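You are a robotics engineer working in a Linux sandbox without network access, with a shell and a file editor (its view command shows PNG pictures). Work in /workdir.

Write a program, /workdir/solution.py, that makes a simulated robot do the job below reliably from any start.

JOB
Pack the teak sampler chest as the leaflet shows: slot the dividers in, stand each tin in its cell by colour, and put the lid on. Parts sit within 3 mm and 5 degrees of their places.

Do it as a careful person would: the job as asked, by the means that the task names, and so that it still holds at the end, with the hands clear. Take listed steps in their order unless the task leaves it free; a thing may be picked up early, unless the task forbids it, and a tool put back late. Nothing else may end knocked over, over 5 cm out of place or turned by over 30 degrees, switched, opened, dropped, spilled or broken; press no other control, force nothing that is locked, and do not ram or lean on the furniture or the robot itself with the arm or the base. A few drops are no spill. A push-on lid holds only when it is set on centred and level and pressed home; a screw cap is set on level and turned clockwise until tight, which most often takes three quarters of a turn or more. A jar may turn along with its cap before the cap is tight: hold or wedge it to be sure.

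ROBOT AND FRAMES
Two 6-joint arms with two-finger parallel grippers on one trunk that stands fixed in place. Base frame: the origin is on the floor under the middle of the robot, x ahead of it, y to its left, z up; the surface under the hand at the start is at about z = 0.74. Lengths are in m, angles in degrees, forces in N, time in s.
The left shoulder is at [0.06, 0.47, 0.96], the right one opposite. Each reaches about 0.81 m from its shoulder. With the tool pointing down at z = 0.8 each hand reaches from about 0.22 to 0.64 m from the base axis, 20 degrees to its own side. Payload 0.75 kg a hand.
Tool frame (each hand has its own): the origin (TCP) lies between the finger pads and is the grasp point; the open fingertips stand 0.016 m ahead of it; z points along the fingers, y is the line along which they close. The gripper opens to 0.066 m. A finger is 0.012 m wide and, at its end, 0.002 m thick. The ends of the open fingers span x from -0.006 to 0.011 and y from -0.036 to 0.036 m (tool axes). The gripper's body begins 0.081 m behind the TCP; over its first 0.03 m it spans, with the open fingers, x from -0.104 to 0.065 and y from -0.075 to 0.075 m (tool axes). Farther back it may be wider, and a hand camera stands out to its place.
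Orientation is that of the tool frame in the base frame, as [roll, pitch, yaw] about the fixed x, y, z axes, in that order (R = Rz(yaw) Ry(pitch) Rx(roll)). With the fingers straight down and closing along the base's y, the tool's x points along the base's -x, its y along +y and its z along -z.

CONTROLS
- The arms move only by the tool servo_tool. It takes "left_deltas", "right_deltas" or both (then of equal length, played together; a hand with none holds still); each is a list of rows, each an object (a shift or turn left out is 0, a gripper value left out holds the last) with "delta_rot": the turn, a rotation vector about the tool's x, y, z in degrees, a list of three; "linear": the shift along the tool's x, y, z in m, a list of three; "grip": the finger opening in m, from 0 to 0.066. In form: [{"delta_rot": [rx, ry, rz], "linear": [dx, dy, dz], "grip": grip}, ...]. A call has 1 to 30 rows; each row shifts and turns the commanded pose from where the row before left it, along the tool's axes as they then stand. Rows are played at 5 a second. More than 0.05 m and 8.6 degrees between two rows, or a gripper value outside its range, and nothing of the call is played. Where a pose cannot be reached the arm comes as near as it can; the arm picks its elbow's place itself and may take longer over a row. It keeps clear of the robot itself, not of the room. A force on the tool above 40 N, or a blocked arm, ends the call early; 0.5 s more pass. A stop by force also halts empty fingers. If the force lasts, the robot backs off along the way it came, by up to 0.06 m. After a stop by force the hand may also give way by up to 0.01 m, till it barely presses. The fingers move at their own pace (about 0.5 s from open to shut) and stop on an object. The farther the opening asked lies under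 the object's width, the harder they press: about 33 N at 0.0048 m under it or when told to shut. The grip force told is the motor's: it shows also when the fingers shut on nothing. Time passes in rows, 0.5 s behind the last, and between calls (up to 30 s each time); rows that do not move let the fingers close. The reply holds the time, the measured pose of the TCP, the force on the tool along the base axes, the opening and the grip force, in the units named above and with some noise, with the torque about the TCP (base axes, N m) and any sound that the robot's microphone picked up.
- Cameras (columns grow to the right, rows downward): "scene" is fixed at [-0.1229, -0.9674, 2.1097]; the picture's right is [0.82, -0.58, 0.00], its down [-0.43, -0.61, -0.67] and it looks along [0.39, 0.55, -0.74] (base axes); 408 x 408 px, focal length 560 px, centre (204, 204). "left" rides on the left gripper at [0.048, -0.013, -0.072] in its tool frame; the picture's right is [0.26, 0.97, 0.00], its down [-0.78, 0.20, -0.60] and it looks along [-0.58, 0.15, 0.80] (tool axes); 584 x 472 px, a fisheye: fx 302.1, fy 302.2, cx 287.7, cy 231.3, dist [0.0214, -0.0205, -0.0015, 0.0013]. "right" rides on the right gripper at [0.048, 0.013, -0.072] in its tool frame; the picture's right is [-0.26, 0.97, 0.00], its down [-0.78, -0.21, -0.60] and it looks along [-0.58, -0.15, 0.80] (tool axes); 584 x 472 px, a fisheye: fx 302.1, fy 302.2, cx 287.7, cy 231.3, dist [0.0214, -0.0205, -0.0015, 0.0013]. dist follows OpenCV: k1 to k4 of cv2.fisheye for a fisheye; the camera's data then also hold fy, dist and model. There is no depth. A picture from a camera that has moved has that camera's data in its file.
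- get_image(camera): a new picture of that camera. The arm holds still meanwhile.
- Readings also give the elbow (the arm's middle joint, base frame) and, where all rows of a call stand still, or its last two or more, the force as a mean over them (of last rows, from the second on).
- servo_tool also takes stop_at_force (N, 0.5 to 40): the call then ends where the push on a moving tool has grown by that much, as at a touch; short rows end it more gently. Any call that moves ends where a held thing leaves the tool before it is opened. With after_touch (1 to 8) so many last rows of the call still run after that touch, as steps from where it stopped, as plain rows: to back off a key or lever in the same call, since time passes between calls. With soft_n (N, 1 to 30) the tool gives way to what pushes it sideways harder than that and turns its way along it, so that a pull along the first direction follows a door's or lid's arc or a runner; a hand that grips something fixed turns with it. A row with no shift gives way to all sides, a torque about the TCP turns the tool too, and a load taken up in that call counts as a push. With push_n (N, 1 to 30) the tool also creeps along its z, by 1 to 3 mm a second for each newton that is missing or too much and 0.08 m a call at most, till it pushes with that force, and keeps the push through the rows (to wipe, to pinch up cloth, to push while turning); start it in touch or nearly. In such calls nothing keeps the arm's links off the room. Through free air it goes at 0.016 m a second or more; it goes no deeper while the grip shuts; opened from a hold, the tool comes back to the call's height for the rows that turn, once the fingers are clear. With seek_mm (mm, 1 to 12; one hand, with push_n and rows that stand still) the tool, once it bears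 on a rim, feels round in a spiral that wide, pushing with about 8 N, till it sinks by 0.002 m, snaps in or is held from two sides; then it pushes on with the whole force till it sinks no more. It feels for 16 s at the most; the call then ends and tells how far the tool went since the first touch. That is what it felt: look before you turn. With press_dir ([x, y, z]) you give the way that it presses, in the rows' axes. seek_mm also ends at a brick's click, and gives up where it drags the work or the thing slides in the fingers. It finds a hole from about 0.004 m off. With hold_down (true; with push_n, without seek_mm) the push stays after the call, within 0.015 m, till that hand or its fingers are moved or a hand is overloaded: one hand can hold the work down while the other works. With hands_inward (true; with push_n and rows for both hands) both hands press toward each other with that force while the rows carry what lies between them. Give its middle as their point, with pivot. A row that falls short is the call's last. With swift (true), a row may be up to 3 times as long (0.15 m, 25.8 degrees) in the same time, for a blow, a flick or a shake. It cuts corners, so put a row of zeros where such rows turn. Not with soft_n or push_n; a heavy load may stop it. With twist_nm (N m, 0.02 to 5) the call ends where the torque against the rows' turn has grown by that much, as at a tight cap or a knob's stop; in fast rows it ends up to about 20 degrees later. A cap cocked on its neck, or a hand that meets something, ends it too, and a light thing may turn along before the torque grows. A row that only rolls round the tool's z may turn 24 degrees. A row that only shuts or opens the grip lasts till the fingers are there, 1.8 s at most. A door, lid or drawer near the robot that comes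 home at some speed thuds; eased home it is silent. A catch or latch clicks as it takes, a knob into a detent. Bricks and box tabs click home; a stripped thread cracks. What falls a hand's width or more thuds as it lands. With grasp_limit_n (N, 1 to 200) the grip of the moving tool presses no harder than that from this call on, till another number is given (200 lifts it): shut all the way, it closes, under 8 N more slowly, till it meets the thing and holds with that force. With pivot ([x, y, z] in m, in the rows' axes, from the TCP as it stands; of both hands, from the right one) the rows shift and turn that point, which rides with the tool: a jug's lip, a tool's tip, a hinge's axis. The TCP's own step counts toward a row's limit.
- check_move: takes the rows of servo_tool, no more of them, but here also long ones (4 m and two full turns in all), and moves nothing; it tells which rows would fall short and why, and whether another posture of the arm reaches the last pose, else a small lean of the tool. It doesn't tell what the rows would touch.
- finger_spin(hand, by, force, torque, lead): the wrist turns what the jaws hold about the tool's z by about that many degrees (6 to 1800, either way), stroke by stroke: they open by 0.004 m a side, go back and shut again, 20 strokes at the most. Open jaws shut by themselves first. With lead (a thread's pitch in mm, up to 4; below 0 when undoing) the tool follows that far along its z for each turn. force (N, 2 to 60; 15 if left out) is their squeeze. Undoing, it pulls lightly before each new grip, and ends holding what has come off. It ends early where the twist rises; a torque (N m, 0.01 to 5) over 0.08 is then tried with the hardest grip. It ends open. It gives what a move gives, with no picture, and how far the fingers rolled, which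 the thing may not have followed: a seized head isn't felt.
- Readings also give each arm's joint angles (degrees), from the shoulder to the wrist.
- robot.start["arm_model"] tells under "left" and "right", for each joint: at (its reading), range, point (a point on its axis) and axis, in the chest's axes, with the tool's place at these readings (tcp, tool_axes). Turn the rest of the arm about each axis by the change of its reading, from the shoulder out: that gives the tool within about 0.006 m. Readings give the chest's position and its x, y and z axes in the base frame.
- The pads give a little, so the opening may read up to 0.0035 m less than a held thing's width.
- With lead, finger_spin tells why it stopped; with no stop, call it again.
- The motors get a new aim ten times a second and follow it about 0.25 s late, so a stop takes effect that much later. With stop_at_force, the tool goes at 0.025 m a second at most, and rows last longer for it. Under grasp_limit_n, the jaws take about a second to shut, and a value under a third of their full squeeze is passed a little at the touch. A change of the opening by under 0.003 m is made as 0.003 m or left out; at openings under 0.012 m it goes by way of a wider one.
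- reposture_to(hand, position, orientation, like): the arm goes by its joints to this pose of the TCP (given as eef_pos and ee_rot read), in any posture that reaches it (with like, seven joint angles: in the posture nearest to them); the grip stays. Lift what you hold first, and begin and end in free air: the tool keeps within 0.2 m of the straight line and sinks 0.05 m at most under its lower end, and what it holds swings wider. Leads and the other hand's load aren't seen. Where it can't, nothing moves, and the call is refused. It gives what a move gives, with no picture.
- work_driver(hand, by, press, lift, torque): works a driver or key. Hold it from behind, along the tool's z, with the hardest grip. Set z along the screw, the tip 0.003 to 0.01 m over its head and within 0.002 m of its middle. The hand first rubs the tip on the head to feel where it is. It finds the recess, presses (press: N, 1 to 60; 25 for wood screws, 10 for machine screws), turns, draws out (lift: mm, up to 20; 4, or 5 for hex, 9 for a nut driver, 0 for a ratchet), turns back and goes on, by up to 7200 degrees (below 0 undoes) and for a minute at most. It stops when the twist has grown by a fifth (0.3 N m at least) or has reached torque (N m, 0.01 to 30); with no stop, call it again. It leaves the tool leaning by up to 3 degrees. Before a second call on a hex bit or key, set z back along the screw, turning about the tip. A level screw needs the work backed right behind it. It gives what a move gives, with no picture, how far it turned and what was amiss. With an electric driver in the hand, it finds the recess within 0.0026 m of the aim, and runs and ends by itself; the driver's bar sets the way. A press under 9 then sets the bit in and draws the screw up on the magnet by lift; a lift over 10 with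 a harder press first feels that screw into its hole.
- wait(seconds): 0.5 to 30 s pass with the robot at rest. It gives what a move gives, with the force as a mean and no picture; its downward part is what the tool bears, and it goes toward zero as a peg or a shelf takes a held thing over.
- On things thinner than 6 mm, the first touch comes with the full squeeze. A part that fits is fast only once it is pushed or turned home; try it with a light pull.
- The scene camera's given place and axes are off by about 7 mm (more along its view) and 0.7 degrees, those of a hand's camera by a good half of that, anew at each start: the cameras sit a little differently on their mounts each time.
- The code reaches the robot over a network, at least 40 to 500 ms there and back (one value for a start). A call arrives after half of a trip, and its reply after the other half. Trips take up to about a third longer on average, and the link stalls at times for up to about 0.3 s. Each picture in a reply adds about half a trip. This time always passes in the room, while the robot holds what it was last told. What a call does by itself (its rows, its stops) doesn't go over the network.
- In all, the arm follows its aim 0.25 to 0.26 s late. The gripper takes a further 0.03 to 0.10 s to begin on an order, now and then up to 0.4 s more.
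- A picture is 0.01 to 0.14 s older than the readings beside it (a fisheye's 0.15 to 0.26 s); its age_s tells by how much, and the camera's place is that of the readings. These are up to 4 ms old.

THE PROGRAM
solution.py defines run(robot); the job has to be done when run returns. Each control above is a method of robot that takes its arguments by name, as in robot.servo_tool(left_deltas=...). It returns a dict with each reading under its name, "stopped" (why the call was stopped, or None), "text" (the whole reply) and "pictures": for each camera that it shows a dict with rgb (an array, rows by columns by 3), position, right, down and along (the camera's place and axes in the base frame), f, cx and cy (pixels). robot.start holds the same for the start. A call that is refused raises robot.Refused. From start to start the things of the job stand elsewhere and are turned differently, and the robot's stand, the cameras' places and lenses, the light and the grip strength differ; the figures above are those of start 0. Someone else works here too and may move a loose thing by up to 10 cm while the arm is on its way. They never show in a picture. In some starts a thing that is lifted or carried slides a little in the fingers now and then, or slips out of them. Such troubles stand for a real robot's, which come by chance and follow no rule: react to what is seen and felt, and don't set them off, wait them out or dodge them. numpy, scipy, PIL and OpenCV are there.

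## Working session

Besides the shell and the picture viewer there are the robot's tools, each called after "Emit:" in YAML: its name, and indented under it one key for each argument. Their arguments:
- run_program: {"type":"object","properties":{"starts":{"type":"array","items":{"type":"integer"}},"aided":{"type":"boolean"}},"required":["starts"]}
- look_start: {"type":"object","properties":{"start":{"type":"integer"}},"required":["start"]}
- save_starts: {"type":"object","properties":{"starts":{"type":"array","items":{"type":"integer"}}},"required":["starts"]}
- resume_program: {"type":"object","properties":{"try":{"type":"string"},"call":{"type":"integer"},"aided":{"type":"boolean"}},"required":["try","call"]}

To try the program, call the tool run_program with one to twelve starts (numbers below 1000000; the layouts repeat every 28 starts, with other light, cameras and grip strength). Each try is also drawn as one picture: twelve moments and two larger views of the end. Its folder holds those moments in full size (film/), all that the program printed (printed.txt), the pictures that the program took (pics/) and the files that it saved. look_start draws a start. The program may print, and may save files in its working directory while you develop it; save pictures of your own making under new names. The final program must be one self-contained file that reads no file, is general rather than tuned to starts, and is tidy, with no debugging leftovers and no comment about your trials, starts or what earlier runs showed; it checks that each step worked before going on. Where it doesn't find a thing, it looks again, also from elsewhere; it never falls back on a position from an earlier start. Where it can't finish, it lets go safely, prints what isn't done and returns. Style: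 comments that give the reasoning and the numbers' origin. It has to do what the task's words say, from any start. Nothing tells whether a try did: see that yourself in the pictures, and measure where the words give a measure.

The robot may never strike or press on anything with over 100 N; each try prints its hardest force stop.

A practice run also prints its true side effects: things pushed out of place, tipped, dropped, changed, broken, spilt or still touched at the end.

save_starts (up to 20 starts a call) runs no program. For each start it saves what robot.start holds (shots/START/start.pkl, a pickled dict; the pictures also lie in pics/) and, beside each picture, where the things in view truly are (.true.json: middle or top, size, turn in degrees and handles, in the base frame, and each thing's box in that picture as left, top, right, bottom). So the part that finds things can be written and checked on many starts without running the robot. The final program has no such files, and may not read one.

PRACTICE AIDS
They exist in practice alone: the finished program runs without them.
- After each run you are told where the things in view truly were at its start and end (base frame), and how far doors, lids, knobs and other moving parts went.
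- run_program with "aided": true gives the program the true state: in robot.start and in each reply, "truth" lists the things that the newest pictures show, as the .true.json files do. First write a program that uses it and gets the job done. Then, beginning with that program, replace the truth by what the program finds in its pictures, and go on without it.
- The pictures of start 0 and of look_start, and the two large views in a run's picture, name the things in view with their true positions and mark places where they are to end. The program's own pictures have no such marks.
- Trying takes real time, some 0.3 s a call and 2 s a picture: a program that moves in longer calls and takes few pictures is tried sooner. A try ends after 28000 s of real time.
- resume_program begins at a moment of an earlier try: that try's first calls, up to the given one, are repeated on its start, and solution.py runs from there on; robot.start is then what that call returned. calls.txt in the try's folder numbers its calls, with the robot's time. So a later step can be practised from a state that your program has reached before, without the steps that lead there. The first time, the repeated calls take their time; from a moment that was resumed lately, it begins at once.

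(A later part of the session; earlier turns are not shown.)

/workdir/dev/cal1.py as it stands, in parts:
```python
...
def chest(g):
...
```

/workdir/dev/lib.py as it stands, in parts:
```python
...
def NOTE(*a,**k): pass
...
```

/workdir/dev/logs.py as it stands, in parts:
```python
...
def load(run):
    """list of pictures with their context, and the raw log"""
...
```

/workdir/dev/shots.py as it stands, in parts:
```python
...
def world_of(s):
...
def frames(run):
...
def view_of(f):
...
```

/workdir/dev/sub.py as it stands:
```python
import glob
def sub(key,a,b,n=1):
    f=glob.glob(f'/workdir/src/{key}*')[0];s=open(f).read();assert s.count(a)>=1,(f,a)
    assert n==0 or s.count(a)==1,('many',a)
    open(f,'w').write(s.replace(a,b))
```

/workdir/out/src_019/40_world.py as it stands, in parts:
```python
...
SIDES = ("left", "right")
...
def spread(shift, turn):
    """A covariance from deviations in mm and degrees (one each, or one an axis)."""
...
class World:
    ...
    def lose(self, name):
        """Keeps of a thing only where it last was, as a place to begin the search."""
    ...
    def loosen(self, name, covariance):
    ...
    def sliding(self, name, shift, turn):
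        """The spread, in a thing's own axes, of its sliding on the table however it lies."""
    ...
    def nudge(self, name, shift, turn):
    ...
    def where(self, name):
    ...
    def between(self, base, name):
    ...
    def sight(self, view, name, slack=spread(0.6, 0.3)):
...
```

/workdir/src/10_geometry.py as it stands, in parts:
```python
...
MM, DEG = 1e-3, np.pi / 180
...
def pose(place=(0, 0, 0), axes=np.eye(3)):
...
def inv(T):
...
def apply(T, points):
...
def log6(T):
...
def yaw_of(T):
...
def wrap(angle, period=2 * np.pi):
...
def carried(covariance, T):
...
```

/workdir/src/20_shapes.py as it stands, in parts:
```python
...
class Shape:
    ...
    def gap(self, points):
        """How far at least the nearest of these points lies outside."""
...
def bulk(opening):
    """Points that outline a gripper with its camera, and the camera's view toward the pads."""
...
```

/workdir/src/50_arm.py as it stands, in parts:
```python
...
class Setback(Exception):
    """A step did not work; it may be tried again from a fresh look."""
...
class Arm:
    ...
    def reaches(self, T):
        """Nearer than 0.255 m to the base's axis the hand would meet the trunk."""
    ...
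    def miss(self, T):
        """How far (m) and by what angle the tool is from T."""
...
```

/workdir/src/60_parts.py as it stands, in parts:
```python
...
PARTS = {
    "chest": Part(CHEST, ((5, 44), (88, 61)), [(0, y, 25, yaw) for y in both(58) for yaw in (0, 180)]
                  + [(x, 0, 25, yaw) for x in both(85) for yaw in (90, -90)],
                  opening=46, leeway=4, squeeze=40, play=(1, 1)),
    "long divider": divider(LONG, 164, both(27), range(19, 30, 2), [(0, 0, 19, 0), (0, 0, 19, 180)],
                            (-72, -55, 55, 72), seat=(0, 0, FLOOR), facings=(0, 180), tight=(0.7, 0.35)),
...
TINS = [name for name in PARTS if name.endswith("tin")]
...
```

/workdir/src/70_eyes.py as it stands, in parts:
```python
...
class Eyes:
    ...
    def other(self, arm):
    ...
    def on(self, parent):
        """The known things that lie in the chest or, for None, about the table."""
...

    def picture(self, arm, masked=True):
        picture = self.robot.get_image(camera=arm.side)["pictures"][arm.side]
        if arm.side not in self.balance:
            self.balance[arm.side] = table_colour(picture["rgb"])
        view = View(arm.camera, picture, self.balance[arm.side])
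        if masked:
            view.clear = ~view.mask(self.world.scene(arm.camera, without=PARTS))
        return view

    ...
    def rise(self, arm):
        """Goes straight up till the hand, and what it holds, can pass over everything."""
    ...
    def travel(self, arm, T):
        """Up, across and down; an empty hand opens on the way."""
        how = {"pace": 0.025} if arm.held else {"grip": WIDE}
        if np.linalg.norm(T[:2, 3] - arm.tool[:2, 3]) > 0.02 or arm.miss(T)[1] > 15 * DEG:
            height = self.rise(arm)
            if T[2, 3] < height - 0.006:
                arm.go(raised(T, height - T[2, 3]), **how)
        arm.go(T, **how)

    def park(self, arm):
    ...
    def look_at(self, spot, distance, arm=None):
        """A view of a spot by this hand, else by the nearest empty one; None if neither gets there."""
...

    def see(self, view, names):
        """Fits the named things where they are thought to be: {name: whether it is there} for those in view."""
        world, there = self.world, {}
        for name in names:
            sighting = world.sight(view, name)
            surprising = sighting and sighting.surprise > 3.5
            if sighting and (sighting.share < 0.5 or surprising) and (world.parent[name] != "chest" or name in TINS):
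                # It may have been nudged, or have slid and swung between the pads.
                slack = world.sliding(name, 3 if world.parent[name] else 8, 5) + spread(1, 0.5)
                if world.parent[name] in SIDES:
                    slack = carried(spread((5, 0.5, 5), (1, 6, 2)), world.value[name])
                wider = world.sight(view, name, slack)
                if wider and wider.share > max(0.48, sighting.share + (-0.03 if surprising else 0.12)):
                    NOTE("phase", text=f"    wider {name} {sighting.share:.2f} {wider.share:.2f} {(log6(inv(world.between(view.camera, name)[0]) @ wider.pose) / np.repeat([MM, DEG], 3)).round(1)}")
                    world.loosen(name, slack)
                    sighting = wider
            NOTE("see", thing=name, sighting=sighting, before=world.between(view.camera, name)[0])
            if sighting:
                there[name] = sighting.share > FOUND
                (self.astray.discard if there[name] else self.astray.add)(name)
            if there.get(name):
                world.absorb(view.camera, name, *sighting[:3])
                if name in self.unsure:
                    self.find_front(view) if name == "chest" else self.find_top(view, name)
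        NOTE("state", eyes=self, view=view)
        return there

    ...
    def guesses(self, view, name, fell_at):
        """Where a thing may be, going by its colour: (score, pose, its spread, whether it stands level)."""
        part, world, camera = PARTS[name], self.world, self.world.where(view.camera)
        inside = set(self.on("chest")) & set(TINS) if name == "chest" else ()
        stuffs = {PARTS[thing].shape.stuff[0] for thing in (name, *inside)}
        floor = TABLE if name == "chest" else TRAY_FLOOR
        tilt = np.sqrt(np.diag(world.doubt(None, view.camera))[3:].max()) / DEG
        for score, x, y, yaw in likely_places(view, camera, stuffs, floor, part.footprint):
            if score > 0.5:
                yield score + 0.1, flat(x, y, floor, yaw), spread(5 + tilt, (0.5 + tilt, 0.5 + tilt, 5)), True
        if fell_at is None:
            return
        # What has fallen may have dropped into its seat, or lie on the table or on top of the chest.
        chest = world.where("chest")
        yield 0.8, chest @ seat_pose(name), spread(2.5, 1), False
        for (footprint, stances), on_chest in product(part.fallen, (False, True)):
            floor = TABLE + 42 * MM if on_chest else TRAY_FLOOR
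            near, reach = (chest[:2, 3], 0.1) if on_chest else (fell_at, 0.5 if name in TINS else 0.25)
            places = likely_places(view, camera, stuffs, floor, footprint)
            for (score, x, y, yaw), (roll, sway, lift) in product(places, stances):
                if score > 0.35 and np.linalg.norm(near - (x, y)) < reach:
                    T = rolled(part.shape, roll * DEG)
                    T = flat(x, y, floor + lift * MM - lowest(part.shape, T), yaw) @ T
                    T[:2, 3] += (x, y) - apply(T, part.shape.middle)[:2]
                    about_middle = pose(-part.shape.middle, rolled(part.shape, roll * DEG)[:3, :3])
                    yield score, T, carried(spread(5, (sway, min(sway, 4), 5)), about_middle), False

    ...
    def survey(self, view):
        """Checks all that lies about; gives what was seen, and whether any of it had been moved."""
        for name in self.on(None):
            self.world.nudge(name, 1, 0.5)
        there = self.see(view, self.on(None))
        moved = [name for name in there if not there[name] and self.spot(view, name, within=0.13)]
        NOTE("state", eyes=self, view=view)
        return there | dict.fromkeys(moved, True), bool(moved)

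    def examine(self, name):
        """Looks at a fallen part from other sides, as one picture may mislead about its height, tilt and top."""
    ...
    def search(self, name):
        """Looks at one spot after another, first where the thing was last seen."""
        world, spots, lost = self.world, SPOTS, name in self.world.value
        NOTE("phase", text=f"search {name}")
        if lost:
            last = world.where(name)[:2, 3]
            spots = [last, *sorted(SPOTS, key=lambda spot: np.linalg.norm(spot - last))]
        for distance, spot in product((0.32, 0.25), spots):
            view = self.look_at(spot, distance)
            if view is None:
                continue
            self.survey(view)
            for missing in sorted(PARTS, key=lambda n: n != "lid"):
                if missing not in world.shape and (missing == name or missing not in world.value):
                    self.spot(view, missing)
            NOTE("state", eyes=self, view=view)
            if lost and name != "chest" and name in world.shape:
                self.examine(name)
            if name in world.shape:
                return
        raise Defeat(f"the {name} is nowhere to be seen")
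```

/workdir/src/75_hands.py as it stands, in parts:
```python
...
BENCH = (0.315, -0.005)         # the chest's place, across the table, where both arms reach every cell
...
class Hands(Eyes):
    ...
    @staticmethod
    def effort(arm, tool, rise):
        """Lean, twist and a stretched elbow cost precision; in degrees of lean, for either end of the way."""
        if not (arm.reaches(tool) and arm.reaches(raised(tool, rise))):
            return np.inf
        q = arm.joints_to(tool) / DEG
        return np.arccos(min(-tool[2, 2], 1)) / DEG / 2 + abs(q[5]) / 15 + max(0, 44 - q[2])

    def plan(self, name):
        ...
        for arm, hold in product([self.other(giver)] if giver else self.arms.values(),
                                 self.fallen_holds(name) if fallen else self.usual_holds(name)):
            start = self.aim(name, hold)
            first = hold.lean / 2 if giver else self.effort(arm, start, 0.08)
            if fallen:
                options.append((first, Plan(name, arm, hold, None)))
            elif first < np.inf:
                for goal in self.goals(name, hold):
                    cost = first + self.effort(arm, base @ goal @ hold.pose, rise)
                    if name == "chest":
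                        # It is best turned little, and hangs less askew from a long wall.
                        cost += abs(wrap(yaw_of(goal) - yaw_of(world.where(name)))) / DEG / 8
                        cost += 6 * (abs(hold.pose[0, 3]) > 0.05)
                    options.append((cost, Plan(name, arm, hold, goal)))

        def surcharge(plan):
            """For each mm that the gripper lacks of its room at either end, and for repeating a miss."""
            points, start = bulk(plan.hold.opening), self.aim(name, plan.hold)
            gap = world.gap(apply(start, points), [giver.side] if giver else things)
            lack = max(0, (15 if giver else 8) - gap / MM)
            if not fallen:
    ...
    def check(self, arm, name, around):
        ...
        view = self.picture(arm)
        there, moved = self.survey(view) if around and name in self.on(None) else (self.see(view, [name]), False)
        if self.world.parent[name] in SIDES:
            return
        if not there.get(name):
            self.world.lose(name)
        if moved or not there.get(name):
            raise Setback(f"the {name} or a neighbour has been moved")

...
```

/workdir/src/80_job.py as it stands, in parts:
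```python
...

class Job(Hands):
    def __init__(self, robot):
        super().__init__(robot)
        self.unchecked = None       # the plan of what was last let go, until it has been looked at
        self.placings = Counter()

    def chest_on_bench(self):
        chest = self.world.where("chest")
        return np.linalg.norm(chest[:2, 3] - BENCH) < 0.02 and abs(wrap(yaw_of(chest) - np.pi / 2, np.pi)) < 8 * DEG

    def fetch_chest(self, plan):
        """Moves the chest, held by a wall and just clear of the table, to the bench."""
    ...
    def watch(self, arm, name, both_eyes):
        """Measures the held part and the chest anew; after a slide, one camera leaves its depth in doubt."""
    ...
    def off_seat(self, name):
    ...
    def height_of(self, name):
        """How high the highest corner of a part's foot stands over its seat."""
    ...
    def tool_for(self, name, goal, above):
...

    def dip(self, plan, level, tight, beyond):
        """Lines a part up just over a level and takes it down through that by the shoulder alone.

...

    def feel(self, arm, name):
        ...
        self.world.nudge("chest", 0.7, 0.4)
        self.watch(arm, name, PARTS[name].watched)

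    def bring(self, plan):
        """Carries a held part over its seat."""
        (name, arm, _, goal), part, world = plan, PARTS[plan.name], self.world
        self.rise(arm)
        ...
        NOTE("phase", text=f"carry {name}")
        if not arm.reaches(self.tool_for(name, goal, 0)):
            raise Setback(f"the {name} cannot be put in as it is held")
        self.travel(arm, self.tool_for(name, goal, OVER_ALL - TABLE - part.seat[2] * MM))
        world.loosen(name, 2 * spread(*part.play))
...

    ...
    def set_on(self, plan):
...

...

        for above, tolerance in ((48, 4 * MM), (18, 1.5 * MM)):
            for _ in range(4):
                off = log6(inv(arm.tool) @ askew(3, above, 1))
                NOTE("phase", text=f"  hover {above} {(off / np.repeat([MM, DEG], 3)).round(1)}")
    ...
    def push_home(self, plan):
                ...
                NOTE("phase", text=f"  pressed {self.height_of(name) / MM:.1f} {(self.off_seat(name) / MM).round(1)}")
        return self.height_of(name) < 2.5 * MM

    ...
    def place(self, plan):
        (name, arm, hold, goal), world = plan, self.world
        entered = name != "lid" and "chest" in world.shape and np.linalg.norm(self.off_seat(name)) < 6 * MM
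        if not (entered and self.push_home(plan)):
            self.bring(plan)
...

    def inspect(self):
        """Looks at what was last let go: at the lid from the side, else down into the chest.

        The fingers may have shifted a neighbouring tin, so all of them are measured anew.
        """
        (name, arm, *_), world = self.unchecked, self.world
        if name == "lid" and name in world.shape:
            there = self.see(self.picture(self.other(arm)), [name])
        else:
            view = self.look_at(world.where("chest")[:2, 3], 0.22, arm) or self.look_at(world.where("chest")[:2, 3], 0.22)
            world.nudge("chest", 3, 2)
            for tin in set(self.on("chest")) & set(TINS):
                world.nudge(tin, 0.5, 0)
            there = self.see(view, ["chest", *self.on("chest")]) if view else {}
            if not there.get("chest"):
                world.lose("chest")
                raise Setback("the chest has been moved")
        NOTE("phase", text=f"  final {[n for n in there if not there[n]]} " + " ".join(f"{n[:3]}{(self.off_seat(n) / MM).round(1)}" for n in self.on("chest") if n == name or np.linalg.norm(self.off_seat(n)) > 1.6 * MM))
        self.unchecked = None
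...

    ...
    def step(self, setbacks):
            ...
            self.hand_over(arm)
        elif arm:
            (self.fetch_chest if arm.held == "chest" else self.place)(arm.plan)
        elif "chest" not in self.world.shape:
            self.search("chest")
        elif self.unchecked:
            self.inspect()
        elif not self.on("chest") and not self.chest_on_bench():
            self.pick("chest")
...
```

```bash
cd /workdir/dev; python3 story.py '022_start61' hml 215 300 | cut -c1-150 | head -70
```

```text
== 022_start61
215     move r 4 way [ 0.78 -0.04  5.55 -0.82 -6.6   1.05] miss [-0.04  0.35  0.2   0.15 -0.33 -0.1 ]
216     move r 1 way [ 0.03 -0.17  0.74 -0.1  -1.06  0.18] miss [ 0.01  0.22  0.16  0.03 -0.3  -0.13]
217   hover 2.7 entry [-1.15 -0.47] [-0.07  0.31 -0.08] miss [1.15 0.47]
218     move r 3 way [0.   0.86 0.   0.   0.   0.  ] miss [-0.03 -0.05  0.29  0.08  0.03 -0.1 ]
219   dipped to 35.6: 29.1 [ 4.1 -2.9 28.4]
220     move r 4 way [ 0.03  1.58  1.54 -0.32 -4.39  0.13] miss [-0.03 -0.11 -0.28  0.14  0.52  0.  ]
221     move r 1 way [ 0.02  0.    0.53 -0.12 -1.06  0.04] miss [-0.01  0.01 -0.05 -0.22  0.35  0.08]
222   hover 6.2 entry [-1.12 -1.96] [-0.43  0.12  0.03] miss [1.12 1.96]
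223     move r 1 way [-0.04  0.18 -0.2   0.22 -0.32 -0.06] miss [ 0.03 -0.12  0.05  0.1   0.11  0.1 ]
224   hover 6.2 entry [-0.99  0.11] [ 0.01  0.1  -0.09] miss [0.99 0.11]
225     move r 1 way [-0.05  0.   -0.15 -0.06  0.01 -0.12] miss [ 0.07  0.01  0.12 -0.06 -0.06  0.11]
226   hover 6.3 entry [-0.58  0.24] [ 0.01 -0.04 -0.06] miss [0.58 0.24]
227     move r 3 way [0.   0.87 0.   0.   0.   0.  ] miss [ 0.   -0.69  0.66 -0.01 -0.53 -0.03]
228   dipped to 0.0: 1.6 [ 0.6 -0.7  1.4]
231     move r 5 way [-0.   -3.85 -3.53  0.17  7.36 -0.41] miss [-0.02  0.61 -0.34  0.18  0.13 -0.26]
232     move r 3 way [  0.47 -16.41  20.88   2.71   3.79 -15.86] miss [-0.04  0.29 -0.34 -0.08  0.28  0.01]
233   final [] yel[-0.2 -0.5  0.2]
233 search black tin
234     move r 10 way [-29.86 -46.48  54.84   0.29  -8.64  31.91] miss [-0.68 -1.2   0.35  0.29 -0.57 -0.8 ]
235     move l 10 way [-12.43  58.29 -87.47   0.55  22.61  30.41] miss [-0.12 -0.14  0.49 -0.07 -0.12  0.07]
237     move r 7 way [ -7.28  37.16 -56.12  -0.42  20.33 -29.46] miss [ 0.01 -0.99  1.04 -0.12 -0.35 -0.01]
238     spotted black tin [ 0.503 -0.247  0.744] True 0 0.99 27
238     spotted white tin [ 0.582 -0.246  0.745] True 0 0.79 33
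238     plan right cost 1 surcharge 0 lean 0
238 pick black tin right lean 0 
239     move l 10 way [ 12.05 -56.17  86.74  -0.3  -22.84 -30.81] miss [ 0.69 -0.61 -0.6  -0.27  0.21  0.96]
240     move r 4 way [  1.13  13.27   0.31   0.09 -13.32  -5.97] miss [-0.18 -0.35  0.26 -0.08 -0.12 -0.04]
241   hover 29 [-0.8  1.7 52.4 -0.1 -0.   1.5]
242     move r 5 way [ 0.14  4.21  3.26  0.13 -7.49  1.62] miss [-0.03 -0.08  0.23  0.12 -0.47 -0.22]
243     spotted black tin [ 0.518 -0.219  0.743] True 0 0.82 63
243 SETBACK the black tin or a neighbour has been moved
243     plan right cost 1 surcharge 0 lean 0
243 pick black tin right lean 0 
244     move r 2 way [ 0.   -2.31 -1.62 -0.    3.93  0.01] miss [-0.01 -0.01  0.57 -0.05 -0.55 -0.  ]
245     move r 2 way [  1.94   4.48 -13.11  -0.05   9.44  -1.38] miss [ 0.02 -0.41  0.37 -0.11 -0.01  0.14]
246   hover 29 [-0.6  0.3 51.8 -0.1  0.   0.9]
247     move r 5 way [-0.02  3.7   3.59  0.1  -7.26  0.82] miss [ 0.09 -0.17  0.57 -0.02 -0.39  0.21]
248   hover 29 [-1.8 -1.  -0.6 -0.2  0.1  0.2]
249     move r 3 way [-0.18  2.91  0.38  0.22 -3.19 -0.06] miss [ 0.   -1.62  0.09  0.22  0.32 -0.7 ]
250   hover 0 [ 2.4 -1.1 14.7  0.2  1.3  0.5]
251     move r 2 way [-0.01  1.78 -0.33 -0.3  -0.18  0.57] miss [ 0.02 -1.4  -0.41  0.3   0.05 -0.35]
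252   hover 0 [ 6.3 -1.  14.7  0.2  1.9  0.2]
253     move r 2 way [-0.01  1.45  0.31 -0.31  0.11  0.32] miss [ 0.03 -1.42 -0.34  0.3  -0.   -0.2 ]
254   hover 0 [ 6.  -1.  14.6  0.2  1.9 -0. ]
255     move r 2 way [-0.01  1.47  0.25 -0.32  0.13  0.1 ] miss [ 0.   -1.48 -0.22  0.31  0.06  0.08]
256   hover 0 [ 5.2 -0.7 14.6  0.2  1.7 -0.1]
257     move r 2 way [ 0.02  1.53  0.13 -0.31  0.04  0.01] miss [ 0.03 -1.56 -0.11  0.3  -0.23  0.15]
257 SETBACK the fingers do not get to the black tin
257     plan right cost 41 surcharge 40 lean 0
257     plan right cost 11 surcharge 9 lean 0
257     plan right cost 2 surcharge 0 lean 0
257 pick black tin right lean 0 
258     move r 3 way [-0.2  -4.43 -4.9  -0.15 11.26 14.65] miss [ 0.13  0.01  0.35 -0.08 -0.31 -0.18]
259   hover 29 [-0.7 -0.9 47.8  0.  -0.  -0.1]
260     move r 4 way [-0.07  3.28  3.51 -0.05 -6.83 -0.17] miss [-0.02 -0.03  0.09  0.11  0.03 -0.21]
261   hover 29 [-0.8 -0.1  0.3 -0.  -0.   0.1]
262     move r 3 way [-0.03  2.67  1.03  0.03 -3.74  0.07] miss [ 0.06 -1.29 -0.41 -0.08  0.4  -0.22]
263   hover 0 [ 3.9 -1.1 14.4  0.2  1.2  0.3]
264     move r 2 way [-0.06  1.38  0.37  0.11 -0.5   0.19] miss [-0.04 -1.46 -0.14  0.23 -0.03 -0.23]
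265   hover 0 [ 4.6 -1.4 14.2  0.6  1.5  0.2]
266     move r 2 way [ 0.05  1.51  0.06 -0.24  0.06  0.3 ] miss [-0.04 -1.5  -0.14  0.36  0.08 -0.06]
267   hover 0 [ 4.4 -1.8 14.3  0.7  1.5 -0.1]
268     move r 2 way [ 0.05  1.48  0.14 -0.35 -0.06  0.12] miss [-0.05 -1.45 -0.18  0.33 -0.03 -0.1 ]
269   hover 0 [ 4.8 -1.8 14.2  0.7  1.6 -0.2]
270     move r 2 way [ 0.05  1.48  0.12 -0.33  0.08  0.01] miss [-0.05 -1.23 -0.64  0.33  0.6   0.07]
270 SETBACK the fingers do not get to the black tin
270     plan right cost 41 surcharge 40 lean 0
270     plan right cost 17 surcharge 15 lean 0
270     plan right cost 3 surcharge 0 lean 0
```

```bash
cd /workdir/dev; python3 shots.py 022_start61 "[238,248,250,263,312,316]" 3 0.8; python3 story.py '022_start61' hl 270 340 | cut -c1-150
```

```text
== 022_start61
270 SETBACK the fingers do not get to the black tin
270     plan right cost 41 surcharge 40 lean 0
270     plan right cost 17 surcharge 15 lean 0
270     plan right cost 3 surcharge 0 lean 0
270 pick black tin right lean 0 
272   hover 29 [-0.3 -1.6 49.7 -0.  -0.3  0.3]
274   hover 29 [-0.4 -1.   1.4 -0.  -0.  -0. ]
276   hover 0 [ 0.5  1.2  1.8  0.   0.1 -0.4]
278   gripped 44.3 of 45.1 miss 2.3 0.4
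280 carry black tin
285   hover 3.6 entry [-1.26  0.56] [-0.11  0.12  0.17] miss [1.26 0.56]
287   dipped to 35.6: 31.7 [ 1.6 -2.  31.5]
290   hover 2.7 entry [-0.86 -0.5 ] [-0.15  0.14  0.06] miss [0.86 0.5 ]
292   hover 6.8 entry [3.15 0.15] [-0.05 -0.09  0.14] miss [3.15 0.15]
294   hover 5.7 entry [ 2.44 -0.15] [-0.17  0.18 -0.1 ] miss [2.44 0.15]
296   hover 2.9 entry [1.07 0.11] [ 0.01  0.08 -0.13] miss [1.07 0.11]
298   hover 3.3 entry [-0.12 -0.07] [-0.03  0.3  -0.11] miss [0.12 0.07]
300   dipped to 0.0: -0.3 [-0.3 -0.1 -0.5]
305   final [] bla[ 0.9 -1.3 -0. ]
305     plan right cost 22 surcharge 0 lean 20
305 pick red tin right lean 20 
307   hover 29 [17.7 -1.1 47.5 -0.3  0.  -0.4]
309   hover 29 [-3.8  0.8 -2.7  0.  -0.4  0.2]
311   hover 0 [-4.8  0.9 -4.8  0.1 -0.7  0.1]
314   hover 0 [-3.4  0.3 -1.5  0.  -0.2 -0. ]
316   hover 0 [-3.2  0.  -1.8  0.2 -0.5  0. ]
319   hover 0 [-6.7  0.4 -6.5 -0.  -0.5 -0.1]
321 SETBACK the fingers do not get to the red tin
321     plan right cost 62 surcharge 40 lean 20
321     plan right cost 22 surcharge 0 lean 20
321 pick red tin right lean 20 
323   hover 29 [15.1  1.7 46.9 -0.1  0.4  0.4]
325   hover 29 [-4.6 -0.3 -4.4  0.3 -0.5  0.4]
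328   hover 29 [ 0.4 -0.3  0.6  0.3 -0.   0.8]
330   hover 0 [-3.2 -1.2 -4.1  0.2 -0.7  0.2]
333   hover 0 [ 1.3  1.1  2.8 -0.2  0.7 -0.1]
335   hover 0 [-2.  -0.2  0.2  0.1 -0.1  0. ]
337   gripped 43.7 of 44.9 miss 2.0 0.2
339 carry red tin
```

View /workdir/out/t.png

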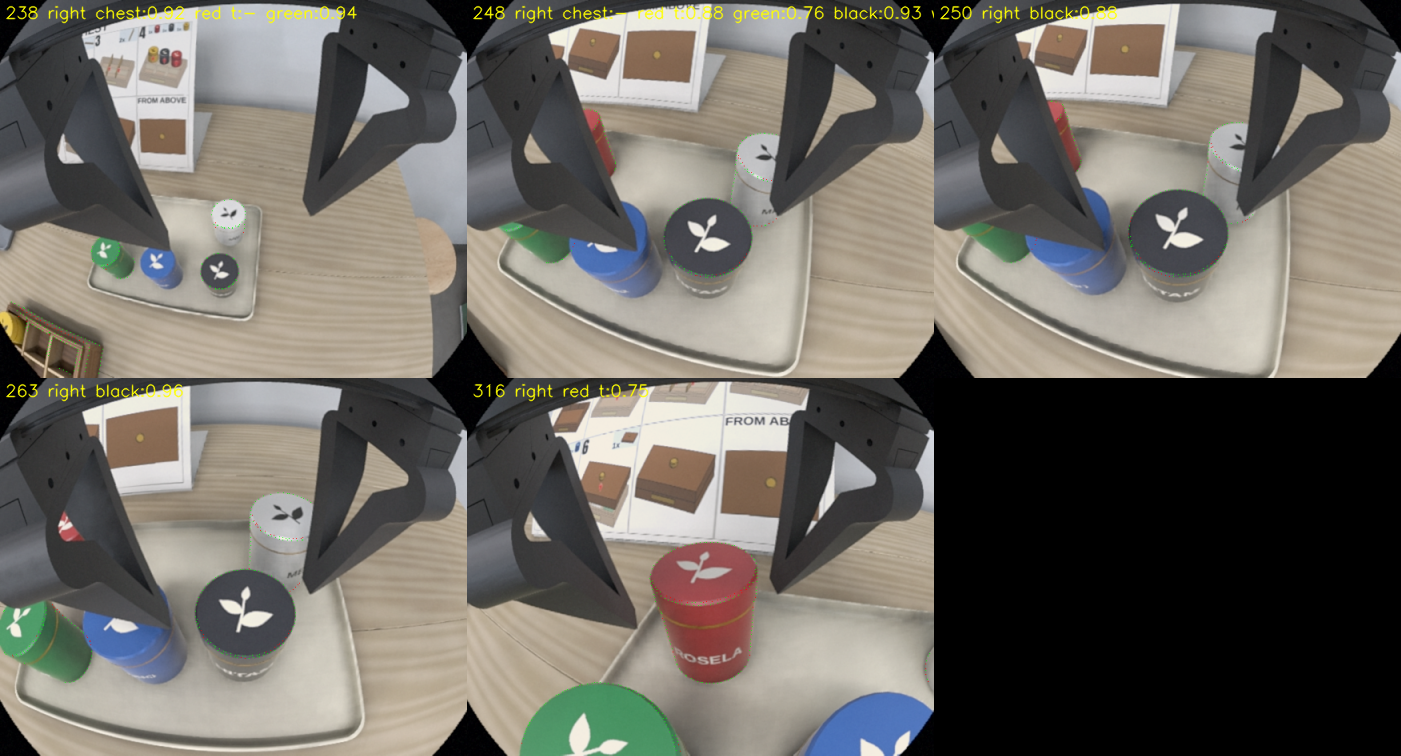

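```bash
cd /workdir/dev; cat > tins_true.py <<'E'
# tins_true.py RUN from to : true offsets of the tins in the chest at each picture, printed when they change
import sys,pickle,numpy as np
SEAT={'ginger tin':(-54,27),'smoked tin':(0,27),'rosella tin':(54,27),'oolong tin':(-54,-27),'jasmine tin':(0,-27),'pandan tin':(54,-27)}
R=[x for x in pickle.load(open(f'/workdir/runs/{sys.argv[1]}/log.pkl','rb')) if x[0]!='note'];last={}
for c in range(int(sys.argv[2]),min(len(R),int(sys.argv[3]))):
    n,kw,r=R[c];T=r.get('truth',[]);ch=[t for t in T if t['name']=='teak chest']
    if n!='get_image' or not ch: continue
    ch=ch[0];a=np.radians(ch['yaw']);M=np.array([[np.cos(a),np.sin(a)],[-np.sin(a),np.cos(a)]]);out=[]
    for t in T:
        if t['name'] in SEAT:
            p=np.r_[M@(np.array(t['centre'][:2])-ch['centre'][:2])*1000-SEAT[t['name']],t['centre'][2]*1000-781]
            if abs(p).max()<40 and abs(p-last.get(t['name'],99)).max()>1.1: out.append(f"{t['name'][:4]}{p.round()}");last[t['name']]=p
    if out: print(c,ch['centre'][:2],ch['yaw'],*out)
E
python3 tins_true.py 022_start60 330 450; python3 story.py '022_start60' ml 360 421 | grep -v hover | cut -c1-130; cat spot_all.py
```

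```text
333 [0.317, -0.009] -91.0 ging[1. 0. 0.] smok[1. 1. 0.] rose[-1.  1.  0.] oolo[0. 0. 0.] jasm[-1.  2.  0.]
350 [0.317, -0.009] -91.0 pand[ 0.  2. 38.]
352 [0.317, -0.009] -91.0 pand[ 1.  2. 32.]
355 [0.317, -0.009] -91.0 pand[-1.  1.  3.]
357 [0.317, -0.009] -91.0 pand[-1.  1.  0.]
362 [0.317, -0.009] -91.0 pand[-3.  2.  0.]
377 [0.317, -0.009] -91.0 rose[-3.  2.  0.] pand[2. 2. 1.]
379 [0.317, -0.009] -91.0 pand[0. 2. 1.]
381 [0.317, -0.009] -91.0 pand[2. 2. 9.]
383 [0.317, -0.009] -91.0 pand[-1.  2.  0.]
391 [0.317, -0.009] -91.0 pand[-2.  2.  2.]
393 [0.317, -0.009] -91.0 pand[-1. -0.  3.]
395 [0.317, -0.009] -91.0 pand[1. 1. 4.]
397 [0.317, -0.009] -91.0 pand[0. 1. 0.]
414 [0.317, -0.009] -91.0 smok[-3. -4.  0.] rose[-2.  1.  6.]
416 [0.317, -0.009] -91.0 rose[-1. -0.  0.]
432 [0.317, -0.009] -91.0 smok[-3. -1.  3.]
436 [0.317, -0.009] -91.0 smok[-1. -0.  4.]
438 [0.317, -0.009] -91.0 smok[-0. -2.  0.]
== 022_start60
360     move r 5 way [ 0.   -5.   -3.    0.08  8.   -0.17] miss [ 0.05 -0.05 -0.27 -0.03 -0.19  0.19]
361     move r 4 way [  1.77   3.35 -10.97   1.09   9.12 -14.78] miss [ 0.05 -0.18  0.32 -0.06 -0.51  0.28]
362   final [] gre[-2.2  0.8  0.2]
362     plan right cost 89 surcharge 87 lean 0
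362     plan right cost 36 surcharge 34 lean 0
362     plan left cost 25 surcharge 19 lean 0
362     plan left cost 20 surcharge 12 lean 0
362 pick green tin left lean 0 
363     move r 10 way [-29.39 -46.9   55.43   0.22  -8.17  31.51] miss [-0.35 -2.21  0.49  0.    0.04 -0.47]
364     move l 22 way [-33.16  71.51 -95.77   0.1   26.05 102.48] miss [-0.07 -0.27  0.7   0.17 -0.26 -0.32]
366     move l 5 way [ 0.07  1.56  6.9  -0.1  -8.4  -0.08] miss [ 0.06 -0.19  0.81 -0.05 -0.65 -0.1 ]
368     move l 3 way [-0.02  1.52  1.97  0.09 -3.68  0.46] miss [ 0.01 -0.08  0.62 -0.01 -0.08 -0.06]
370     move l 1 way [ 0.04 -0.34 -1.5  -0.04  1.6   0.15] miss [ 0.08 -0.04  1.07 -0.01 -0.14  0.15]
371     move l 1 way [-0.08  0.58 -0.56  0.01 -0.97 -0.16] miss [-0.16 -0.47  1.21  0.04 -0.97  0.14]
374   gripped 43.7 of 45.0 miss 1.8 0.5
375     move l 14 way [  0.44   2.26  -5.6    0.07   3.28 -89.48] miss [ 0.22  0.18  0.29  0.02 -0.04  0.22]
376     move l 1 way [-0.24 -0.31  0.07 -0.02 -0.91 -0.22] miss [-0.03  0.25  0.39  0.05 -0.14  0.07]
378     move l 1 way [ 0.2  -1.35  1.77 -0.65 -1.06  0.73] miss [ 0.18  0.    0.91 -0.12 -0.84  0.27]
380     move l 1 way [-0.08 -0.26 -0.43 -0.14  0.47 -0.24] miss [ 0.06  0.15 -0.92 -0.1   0.79  0.22]
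382     move l 3 way [0.   1.14 0.   0.   0.   0.  ] miss [ 0.2  -0.21 -0.16  0.02 -0.01  0.19]
383   dipped to 0.0: 0.2 [-0.4  2.4  0. ]
384     move l 2 way [-0.18 -1.46  1.71 -0.13 -0.8  -0.29] miss [ 0.01  1.2  -1.5   0.14  0.83  0.13]
385     move l 1 way [-0.01 -1.32  1.82 -0.14 -1.59 -0.12] miss [ 0.05  0.53 -0.16  0.03  0.13 -0.15]
387     move l 3 way [0.   0.35 0.   0.   0.   0.  ] miss [ 0.04 -0.27  0.01 -0.06 -0.23 -0.04]
388   dipped to 0.0: 0.0 [ 0.4  1.4 -0.1]
389     move l 2 way [-0.07 -0.83  0.45 -0.11  0.32  0.19] miss [-0.07  0.9  -0.65  0.17  0.49 -0.08]
390     move l 1 way [ 0.08 -1.01  0.97 -0.17 -1.22  0.08] miss [ 0.21  0.3   0.21 -0.06 -0.07  0.22]
392     move l 1 way [-0.2  -0.45  0.07 -0.02 -0.27 -0.17] miss [ 0.    0.39 -0.11  0.02  0.35  0.07]
394     move l 1 way [-0.01 -0.55  0.45  0.01 -0.64 -0.05] miss [-0.02 -0.04  0.33  0.24 -0.45 -0.38]
396     move l 3 way [0.   0.67 0.   0.   0.   0.  ] miss [ 0.02 -0.42  0.3  -0.08 -0.36  0.05]
397   dipped to 0.0: 0.4 [0.6 1.  0.2]
400     move l 5 way [ 0.   -3.21 -4.42  0.02  7.63 -0.08] miss [ 0.   -0.18  0.74  0.11 -0.43 -0.07]
401     move l 3 way [  2.8  -18.89  26.59   0.51  -6.25  19.03] miss [ 0.05 -0.49  0.08  0.13  0.07  0.23]
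402   final [] red[-2.9  2.  -0. ] whi[-0.8  1.1  1.1] gre[-0.3  0.3  0.1]
402     plan right cost 61 surcharge 60 lean 0
402     plan right cost 48 surcharge 46 lean 0
402     plan right cost 41 surcharge 35 lean 0
402     plan right cost 24 surcharge 16 lean 0
402 pick red tin right lean 0 
403     move l 10 way [ 29.87 -48.73  59.54  -0.18 -10.59 -32.22] miss [ 0.14 -0.93 -0.81  0.06  0.01  0.1 ]
404     move r 9 way [ 22.07  50.67 -56.04  -0.49   7.24  67.81] miss [-0.12  0.14 -0.19 -0.17 -0.07 -0.2 ]
406     move r 5 way [ 0.09  3.59  3.97  0.15 -7.43  0.09] miss [ 0.   -0.27  0.55 -0.02 -0.56  0.08]
408     move r 3 way [-0.12  2.95  0.7   0.14 -3.43 -0.16] miss [ 0.11  0.01  0.34 -0.09 -0.69  0.19]
411   gripped 44.0 of 45.0 miss 1.1 0.5
412     move r 13 way [ -0.01  -0.81   0.22   0.71   0.71 -90.47] miss [ 0.06 -0.37  0.4   0.15 -0.02  0.2 ]
413     move r 1 way [-0.04  0.39 -0.19 -0.34 -0.67 -0.21] miss [ 0.05 -0.15  0.1  -0.04 -0.01  0.  ]
415     move r 3 way [0.   0.94 0.   0.   0.   0.  ] miss [ 0.09 -0.17 -0.17 -0.2  -0.04  0.19]
416   dipped to 0.0: 0.0 [-1.  -0.2 -0.1]
419     move r 5 way [ 0.   -4.78 -2.83 -0.02  7.62  0.05] miss [ 0.13  0.03 -0.06 -0.06  0.05  0.06]
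420     move r 3 way [ 7.49 -2.08 -3.55 -0.24  6.04 -9.25] miss [-0.09 -0.34  0.34  0.24 -0.17  0.21]
421   final [] bla[-1.7 -3.8  0.6] red[-1.6 -0.4  0.2] whi[0.  1.5 1.1]
421     plan left cost 110 surcharge 109 lean 0
421     plan right cost 89 surcharge 88 lean 0
421     plan left cost 42 surcharge 39 lean 0
421     plan right cost 25 surcharge 23 lean 0
421 pick black tin right lean 0 
# spot_all.py RUNGLOB : repeat the first search offline on the recorded pictures; compare with the truth
from shots import *
import lib,glob
LOG=[]
lib.NOTE=lambda n,**k:LOG.append((n,k))
TR={'chest':'teak chest','lid':'teak lid','long divider':'long divider','yellow tin':'ginger tin','black tin':'smoked tin','red tin':'rosella tin','blue tin':'oolong tin','white tin':'jasmine tin','green tin':'pandan tin'}
for d in sorted(glob.glob('/workdir/runs/'+sys.argv[1])):
    run=d.split('/')[-1];F=frames(run)
    log=pickle.load(open(d+'/log.pkl','rb'));T0=[r['truth'] for n,kw,r in log if n=='get_image' and 'truth' in r]
    fs=[f for f in F.values() if 'state' in f]
    f=fs[0];v,w=view_of(f)
    for k in list(w.shape): w.shape.pop(k);w.value.pop(k)
    e=Eyes.__new__(Eyes);e.world=w;e.unsure=set();e.astray=set();out=[]
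    for name in sorted(PARTS,key=lambda n:n!='lid'):
        LOG.clear()
        if e.spot(v,name):
            c=apply(w.where(name),PARTS[name].shape.middle)[:2]
            tr=[t for t in sum(T0[:6],[]) if t['name']==TR.get(name,'short divider')]
            err=min(np.linalg.norm(c-t['centre'][:2]) for t in tr)/MM if tr else -1
            tx=LOG[-1][1]['text'].split()
            out.append(f"{name[:3]}:{err:.0f}/{tx[-1]}")
    print(run,len(f['state']['known']),len(out),' '.join(out))
```

```bash
cd /workdir; cp -r src out/src_022; cd dev; python3 - <<'E'
from sub import sub
# 1. the other hand's camera sees a held part's face, and so its swing
sub('70','''            surprising = sighting and sighting.surprise > 3.5
            if sighting and (sighting.share < 0.5 or surprising) and (world.parent[name] != "chest" or name in TINS):
                # It may have been nudged, or have slid and swung between the pads.
                slack = world.sliding(name, 3 if world.parent[name] else 8, 5) + spread(1, 0.5)
                if world.parent[name] in SIDES:
                    slack = carried(spread((5, 0.5, 5), (1, 6, 2)), world.value[name])
                wider = world.sight(view, name, slack)
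                if wider and wider.share > max(0.48, sighting.share + (-0.03 if surprising else 0.12)):
                    NOTE("phase", text=f"    wider {name} {sighting.share:.2f} {wider.share:.2f} {(log6(inv(world.between(view.camera, name)[0]) @ wider.pose) / np.repeat([MM, DEG], 3)).round(1)}")
                    world.loosen(name, slack)
                    sighting = wider
''','''            if sighting and (world.parent[name] != "chest" or name in TINS):
                sighting = self.refit(view, name, sighting)
''')
sub('70','''    def see(self, view, names):''','''    def refit(self, view, name, sighting):
        """Tries whether a thing that fits badly has been nudged, or has slid and swung between the pads.

        A swing shows little to the hand that holds the part, so the other hand's pictures are always tried for one.
        """
        world, parent, surprising = self.world, self.world.parent[name], sighting.surprise > 3.5
        poor = sighting.share < 0.5 or surprising
        if not (poor or parent in SIDES and parent != view.camera[0]):
            return sighting
        slack = world.sliding(name, 3 if parent else 8, 5) + spread(1, 0.5)
        if parent in SIDES:
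            slack = carried(spread((5, 0.5, 5), (1, 6, 2)), world.value[name])
        wider = world.sight(view, name, slack)
        if wider and wider.share > max(0.48, sighting.share + (-0.03 if surprising else 0.12)) and (poor or wider.points > 30):
            NOTE("phase", text=f"    wider {name} {sighting.share:.2f} {wider.share:.2f} {(log6(inv(world.between(view.camera, name)[0]) @ wider.pose) / np.repeat([MM, DEG], 3)).round(1)}")
            world.loosen(name, slack)
            return wider
        return sighting

    def see(self, view, names):''')
# 6. parts that have not shown yet
sub('70','''        """Checks all that lies about; gives what was seen, and whether any of it had been moved."""''',
'''        """Checks all that lies about; gives what was seen, and whether any of it had been moved or is new.

        The lid is looked for first, so that it is not taken for the chest.
        """''')
sub('70','''        moved = [name for name in there if not there[name] and self.spot(view, name, within=0.13)]
        NOTE("state", eyes=self, view=view)
        return there | dict.fromkeys(moved, True), bool(moved)''','''        news = [name for name in there if not there[name] and self.spot(view, name, within=0.13)]
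        news += [name for name in sorted(PARTS, key=lambda name: name != "lid")
                 if name not in self.world.value and self.spot(view, name)]
        NOTE("state", eyes=self, view=view)
        return there | dict.fromkeys(news, True), bool(news)''')
sub('70','''            for missing in sorted(PARTS, key=lambda n: n != "lid"):
                if missing not in world.shape and (missing == name or missing not in world.value):
                    self.spot(view, missing)
            NOTE("state", eyes=self, view=view)
            if lost and name != "chest" and name in world.shape:
                self.examine(name)''','''            if lost and self.spot(view, name) and name != "chest":
                NOTE("state", eyes=self, view=view)
                self.examine(name)''')
sub('75','''        there, moved = self.survey(view)''','''        there, news = self.survey(view)''')
sub('75','''        if moved or not there.get(name):
            raise Setback(f"the {name} or a neighbour has been moved")''','''        if news or not there.get(name):
            raise Setback(f"the {name} or a neighbour is not where it was thought to be")''')
# 4. the lid's tilt takes reach; 7. no spin in a cell
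sub('75','''    def effort(arm, tool, rise):''','''    def effort(arm, tool, rise, elbow=44):''')
sub('75','''max(0, 44 - q[2])''','''max(0, elbow - q[2])''')
sub('75','''                    cost = first + self.effort(arm, base @ goal @ hold.pose, rise)
                    if name == "chest":
                        # It is best turned little, and hangs less askew from a long wall.
                        cost += abs(wrap(yaw_of(goal) - yaw_of(world.where(name)))) / DEG / 8
                        cost += 6 * (abs(hold.pose[0, 3]) > 0.05)
''','''                    # The lid goes on tilted away from the shoulder, which takes another 12 degrees of the elbow.
                    cost = first + self.effort(arm, base @ goal @ hold.pose, rise, 56 if name == "lid" else 44)
                    turn = abs(wrap(yaw_of(base @ goal) - yaw_of(world.where(name)))) / DEG
                    if name == "chest":
                        # It is best turned little, and hangs less askew from a long wall.
                        cost += turn / 8 + 6 * (abs(hold.pose[0, 3]) > 0.05)
                    elif world.parent[name] == "chest":
                        # Turning a tin in its cell would sweep the fingers into its neighbours.
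                        cost += 2 * turn
''')
# 2. room for the fingers
sub('80','''    def dip(self, plan, level, tight, beyond):''','''    def check_hold(self, plan):
        """A part that has slid between the pads may put its seat beyond the arm, or the fingers on the chest."""
        (name, arm, _, goal), world = plan, self.world
        tool = self.tool_for(name, goal, 0)
        if not arm.reaches(tool) or world.gap(apply(tool, bulk(round(arm.width, 3))), ["chest", *self.on("chest")]) < -MM:
            raise Setback(f"the {name} cannot be put in as it is held")

    def dip(self, plan, level, tight, beyond):''')
sub('80','''        self.watch(arm, name, PARTS[name].watched)

    def bring''','''        self.watch(arm, name, PARTS[name].watched)
        if self.height_of(name) > DOWN:
            self.check_hold(arm.plan)

    def bring''')
sub('80','''        if not arm.reaches(self.tool_for(name, goal, 0)):
            raise Setback(f"the {name} cannot be put in as it is held")
        self.travel''','''        self.check_hold(plan)
        self.travel''')
sub('80','''        return self.height_of(name) < 2.5 * MM''','''        return self.height_of(name) < DOWN''')
sub('80','''class Job(Hands):''','''DOWN = 2.5 * MM     # a held part that seems less high over its seat than this stands on it


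class Job(Hands):''')
sub('80','''        entered = name != "lid" and "chest" in world.shape and np.linalg.norm(self.off_seat(name)) < 6 * MM
''','''        entered = (name != "lid" and "chest" in world.shape and np.linalg.norm(self.off_seat(name)) < 6 * MM
                   and arm.miss(self.tool_for(name, goal, 0))[1] < 12 * DEG)
''')
# 3. a chest without tins can be fetched back
sub('80','''        elif not self.on("chest") and not self.chest_on_bench():''','''        elif not self.tins_in() and not self.chest_on_bench():''')
sub('70','''    def picture(self, arm, masked=True):''','''    def tins_in(self):
        return [name for name in self.on("chest") if name in TINS]

    def picture(self, arm, masked=True):''')
sub('70','''        inside = set(self.on("chest")) & set(TINS) if name == "chest" else ()''','''        inside = self.tins_in() if name == "chest" else []''')
sub('80','''- BENCH) < 0.02 and''','''- BENCH) < 0.03 and''')
# 5. a go at the lid that failed may have shifted the tins
sub('80','''    def inspect(self):
        """Looks at what was last let go: at the lid from the side, else down into the chest.

        The fingers may have shifted a neighbouring tin, so all of them are measured anew.
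        """
        (name, arm, *_), world = self.unchecked, self.world
        if name == "lid" and name in world.shape:
            there = self.see(self.picture(self.other(arm)), [name])
        else:
            view = self.look_at(world.where("chest")[:2, 3], 0.22, arm) or self.look_at(world.where("chest")[:2, 3], 0.22)
            world.nudge("chest", 3, 2)
            for tin in set(self.on("chest")) & set(TINS):
                world.nudge(tin, 0.5, 0)
            there = self.see(view, ["chest", *self.on("chest")]) if view else {}
            if not there.get("chest"):
                world.lose("chest")
                raise Setback("the chest has been moved")
''','''    def look_inside(self, arm):
        """The fingers, or a go at the lid, may have shifted any tin, so all of them are measured anew."""
        world, spot = self.world, self.world.where("chest")[:2, 3]
        view = self.look_at(spot, 0.22, arm) or self.look_at(spot, 0.22)
        world.nudge("chest", 3, 2)
        for name in self.tins_in():
            world.nudge(name, 1.5 if self.lid_tried else 0.5, 0)
        there = self.see(view, ["chest", *self.on("chest")]) if view else {}
        if not there.get("chest"):
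            world.lose("chest")
            raise Setback("the chest has been moved")
        self.lid_tried = False
        return there

    def inspect(self):
        """Looks at what was last let go: at the lid from the side, else down into the chest."""
        (name, arm, *_), world = self.unchecked, self.world
        if name == "lid" and name in world.shape:
            there = self.see(self.picture(self.other(arm)), [name])
        else:
            there = self.look_inside(arm)
''')
sub('80','''        self.placings = Counter()
''','''        self.lid_tried = False      # whether the lid has been low over the tins since they were last looked at
        self.placings = Counter()
''')
sub('80','''        for above, tolerance in ((48, 4 * MM), (18, 1.5 * MM)):
            for _ in range(4):''','''        for above, tolerance in ((48, 4 * MM), (18, 1.5 * MM)):
            self.lid_tried = above == 18
            for _ in range(4):''')
sub('80','''        elif arm:
            (self.fetch_chest if arm.held == "chest" else self.place)(arm.plan)
        elif "chest" not in self.world.shape:
            self.search("chest")
''','''        elif arm and arm.held == "chest":
            self.fetch_chest(arm.plan)
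        elif "chest" not in self.world.shape:
            self.search("chest")
        elif arm and self.lid_tried:
            self.park(arm)
            self.look_inside(self.other(arm))
        elif arm:
            self.place(arm.plan)
''')
sub('80','''        self.rise(arm)
        if "chest" not in world.shape:
            self.search("chest")
        (self.post''','''        self.rise(arm)
        (self.post''')
sub('80','''name != "lid" and "chest" in world.shape and np''','''name != "lid" and np''')
E
grep -n "def look_at" -A12 ../src/70*; grep -n "def search" -A22 ../src/70*
```

```text
97:    def look_at(self, spot, distance, arm=None):
98-        """A view of a spot by this hand, else by the nearest empty one; None if neither gets there."""
99-        for arm in [arm] if arm else sorted(self.arms.values(), key=lambda a: -spot[1] * a.outward):
100-            T = self.vantage(arm, spot, distance)
101-            if T is not None and not arm.held:
102-                if np.linalg.norm(self.other(arm).tool[:2, 3] - T[:2, 3]) < 0.3:
103-                    self.park(self.other(arm))
104-                self.travel(arm, T)
105-                return self.picture(arm)
106-        return None
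107-
108-    def refit(self, view, name, sighting):
109-        """Tries whether a thing that fits badly has been nudged, or has slid and swung between the pads.
288:    def search(self, name):
289-        """Looks at one spot after another, first where the thing was last seen."""
290-        world, spots, lost = self.world, SPOTS, name in self.world.value
291-        NOTE("phase", text=f"search {name}")
292-        if lost:
293-            last = world.where(name)[:2, 3]
294-            spots = [last, *sorted(SPOTS, key=lambda spot: np.linalg.norm(spot - last))]
295-        for distance, spot in product((0.32, 0.25), spots):
296-            view = self.look_at(spot, distance)
297-            if view is None:
298-                continue
299-            self.survey(view)
300-            if lost and self.spot(view, name) and name != "chest":
301-                NOTE("state", eyes=self, view=view)
302-                self.examine(name)
303-            if name in world.shape:
304-                return
305-        raise Defeat(f"the {name} is nowhere to be seen")
```

```bash
cd /workdir/dev; python3 - <<'E'
from sub import sub
sub('80','''        elif "chest" not in self.world.shape:
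            self.search("chest")
        elif arm and self.lid_tried:''','''        elif "chest" not in self.world.shape:
            if arm:
                self.park(arm)
            self.search("chest")
        elif arm and self.lid_tried:''')
E
cat > spot_hover.py <<'E'
# spot_hover.py GLOB : pretend each loose part is unknown in the pictures taken on the way to a grip
from shots import *
import lib,glob
TR={'chest':'teak chest','lid':'teak lid','long divider':'long divider','yellow tin':'ginger tin','black tin':'smoked tin','red tin':'rosella tin','blue tin':'oolong tin','white tin':'jasmine tin','green tin':'pandan tin'}
for d in sorted(glob.glob('/workdir/runs/'+sys.argv[1])):
    run=d.split('/')[-1];F=frames(run);log=pickle.load(open(d+'/log.pkl','rb'));R=[x for x in log if x[0]!='note']
    hov=[kw['call'] for n,kw,r in log if n=='note' and kw['name']=='phase' and kw['text'].startswith('  hover') and 'entry' not in kw['text'] and not kw['text'].startswith(('  hover 0 ','  hover 48','  hover 18'))]
    errs=[];t0=time.process_time();tries=0
    for c in hov:
        f=F.get(c)
        if not f or 'state' not in f: continue
        s=f['state']
        for name in PARTS:
            if name=='chest' or s['parent'].get(name) is not None: continue
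            v,w=view_of(f) if name==list(PARTS)[1] or 'v' not in dir() or vc!=c else (v,world_of(s));vc=c
            w.shape.pop(name,None);w.value.pop(name,None)
            e=Eyes.__new__(Eyes);e.world=w;e.unsure=set();e.astray=set();tries+=1
            if e.spot(v,name):
                p=apply(w.where(name),PARTS[name].shape.middle)[:2]
                tr=[t for t in R[c][2]['truth'] if t['name']==TR.get(name,'short divider')]
                err=min(np.linalg.norm(p-t['centre'][:2]) for t in tr)/MM if tr else 999
                errs.append(err)
                if err>12: print('   ',run,c,name,p.round(3),round(err),'known' if name in s['known'] else 'new')
    print(run,tries,len(errs),np.round(np.percentile(errs,(50,90,100)),1),'s/try',round((time.process_time()-t0)/tries,2),flush=True)
E
(python3 spot_hover.py '022_start5*' > ../out/w1.txt 2>&1 &  python3 spot_hover.py '022_start6*' > ../out/w2.txt 2>&1; wait); cat ../out/w1.txt ../out/w2.txt
```

```text
022_start56 157 47 [ 7.1  8.6 10.9] s/try 0.11
    022_start57 11 first short divider [0.53 0.2 ] 13 known
    022_start57 35 long divider [0.56 0.16] 17 known
022_start57 130 38 [ 5.8  9.2 16.8] s/try 0.11
    022_start58 10 red tin [ 0.59 -0.18] 12 known
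    022_start58 12 red tin [ 0.59 -0.18] 13 known
    022_start58 300 blue tin [ 0.49 -0.22] 39 new
    022_start58 300 green tin [ 0.5  -0.15] 33 known
022_start58 196 44 [ 5.3 10.3 38.6] s/try 0.11
022_start59 130 31 [ 5.9  6.8 11.1] s/try 0.11
    022_start60 11 black tin [0.75 0.62] 1064 new
    022_start60 33 long divider [0.6  0.15] 24 known
022_start60 138 42 [   2.7    4.  1064.5] s/try 0.12
022_start61 183 56 [ 7.2  8.4 10.7] s/try 0.1
022_start62 146 38 [4.2 5.2 6.6] s/try 0.11
022_start63 135 37 [ 8.   9.8 11.3] s/try 0.11
```

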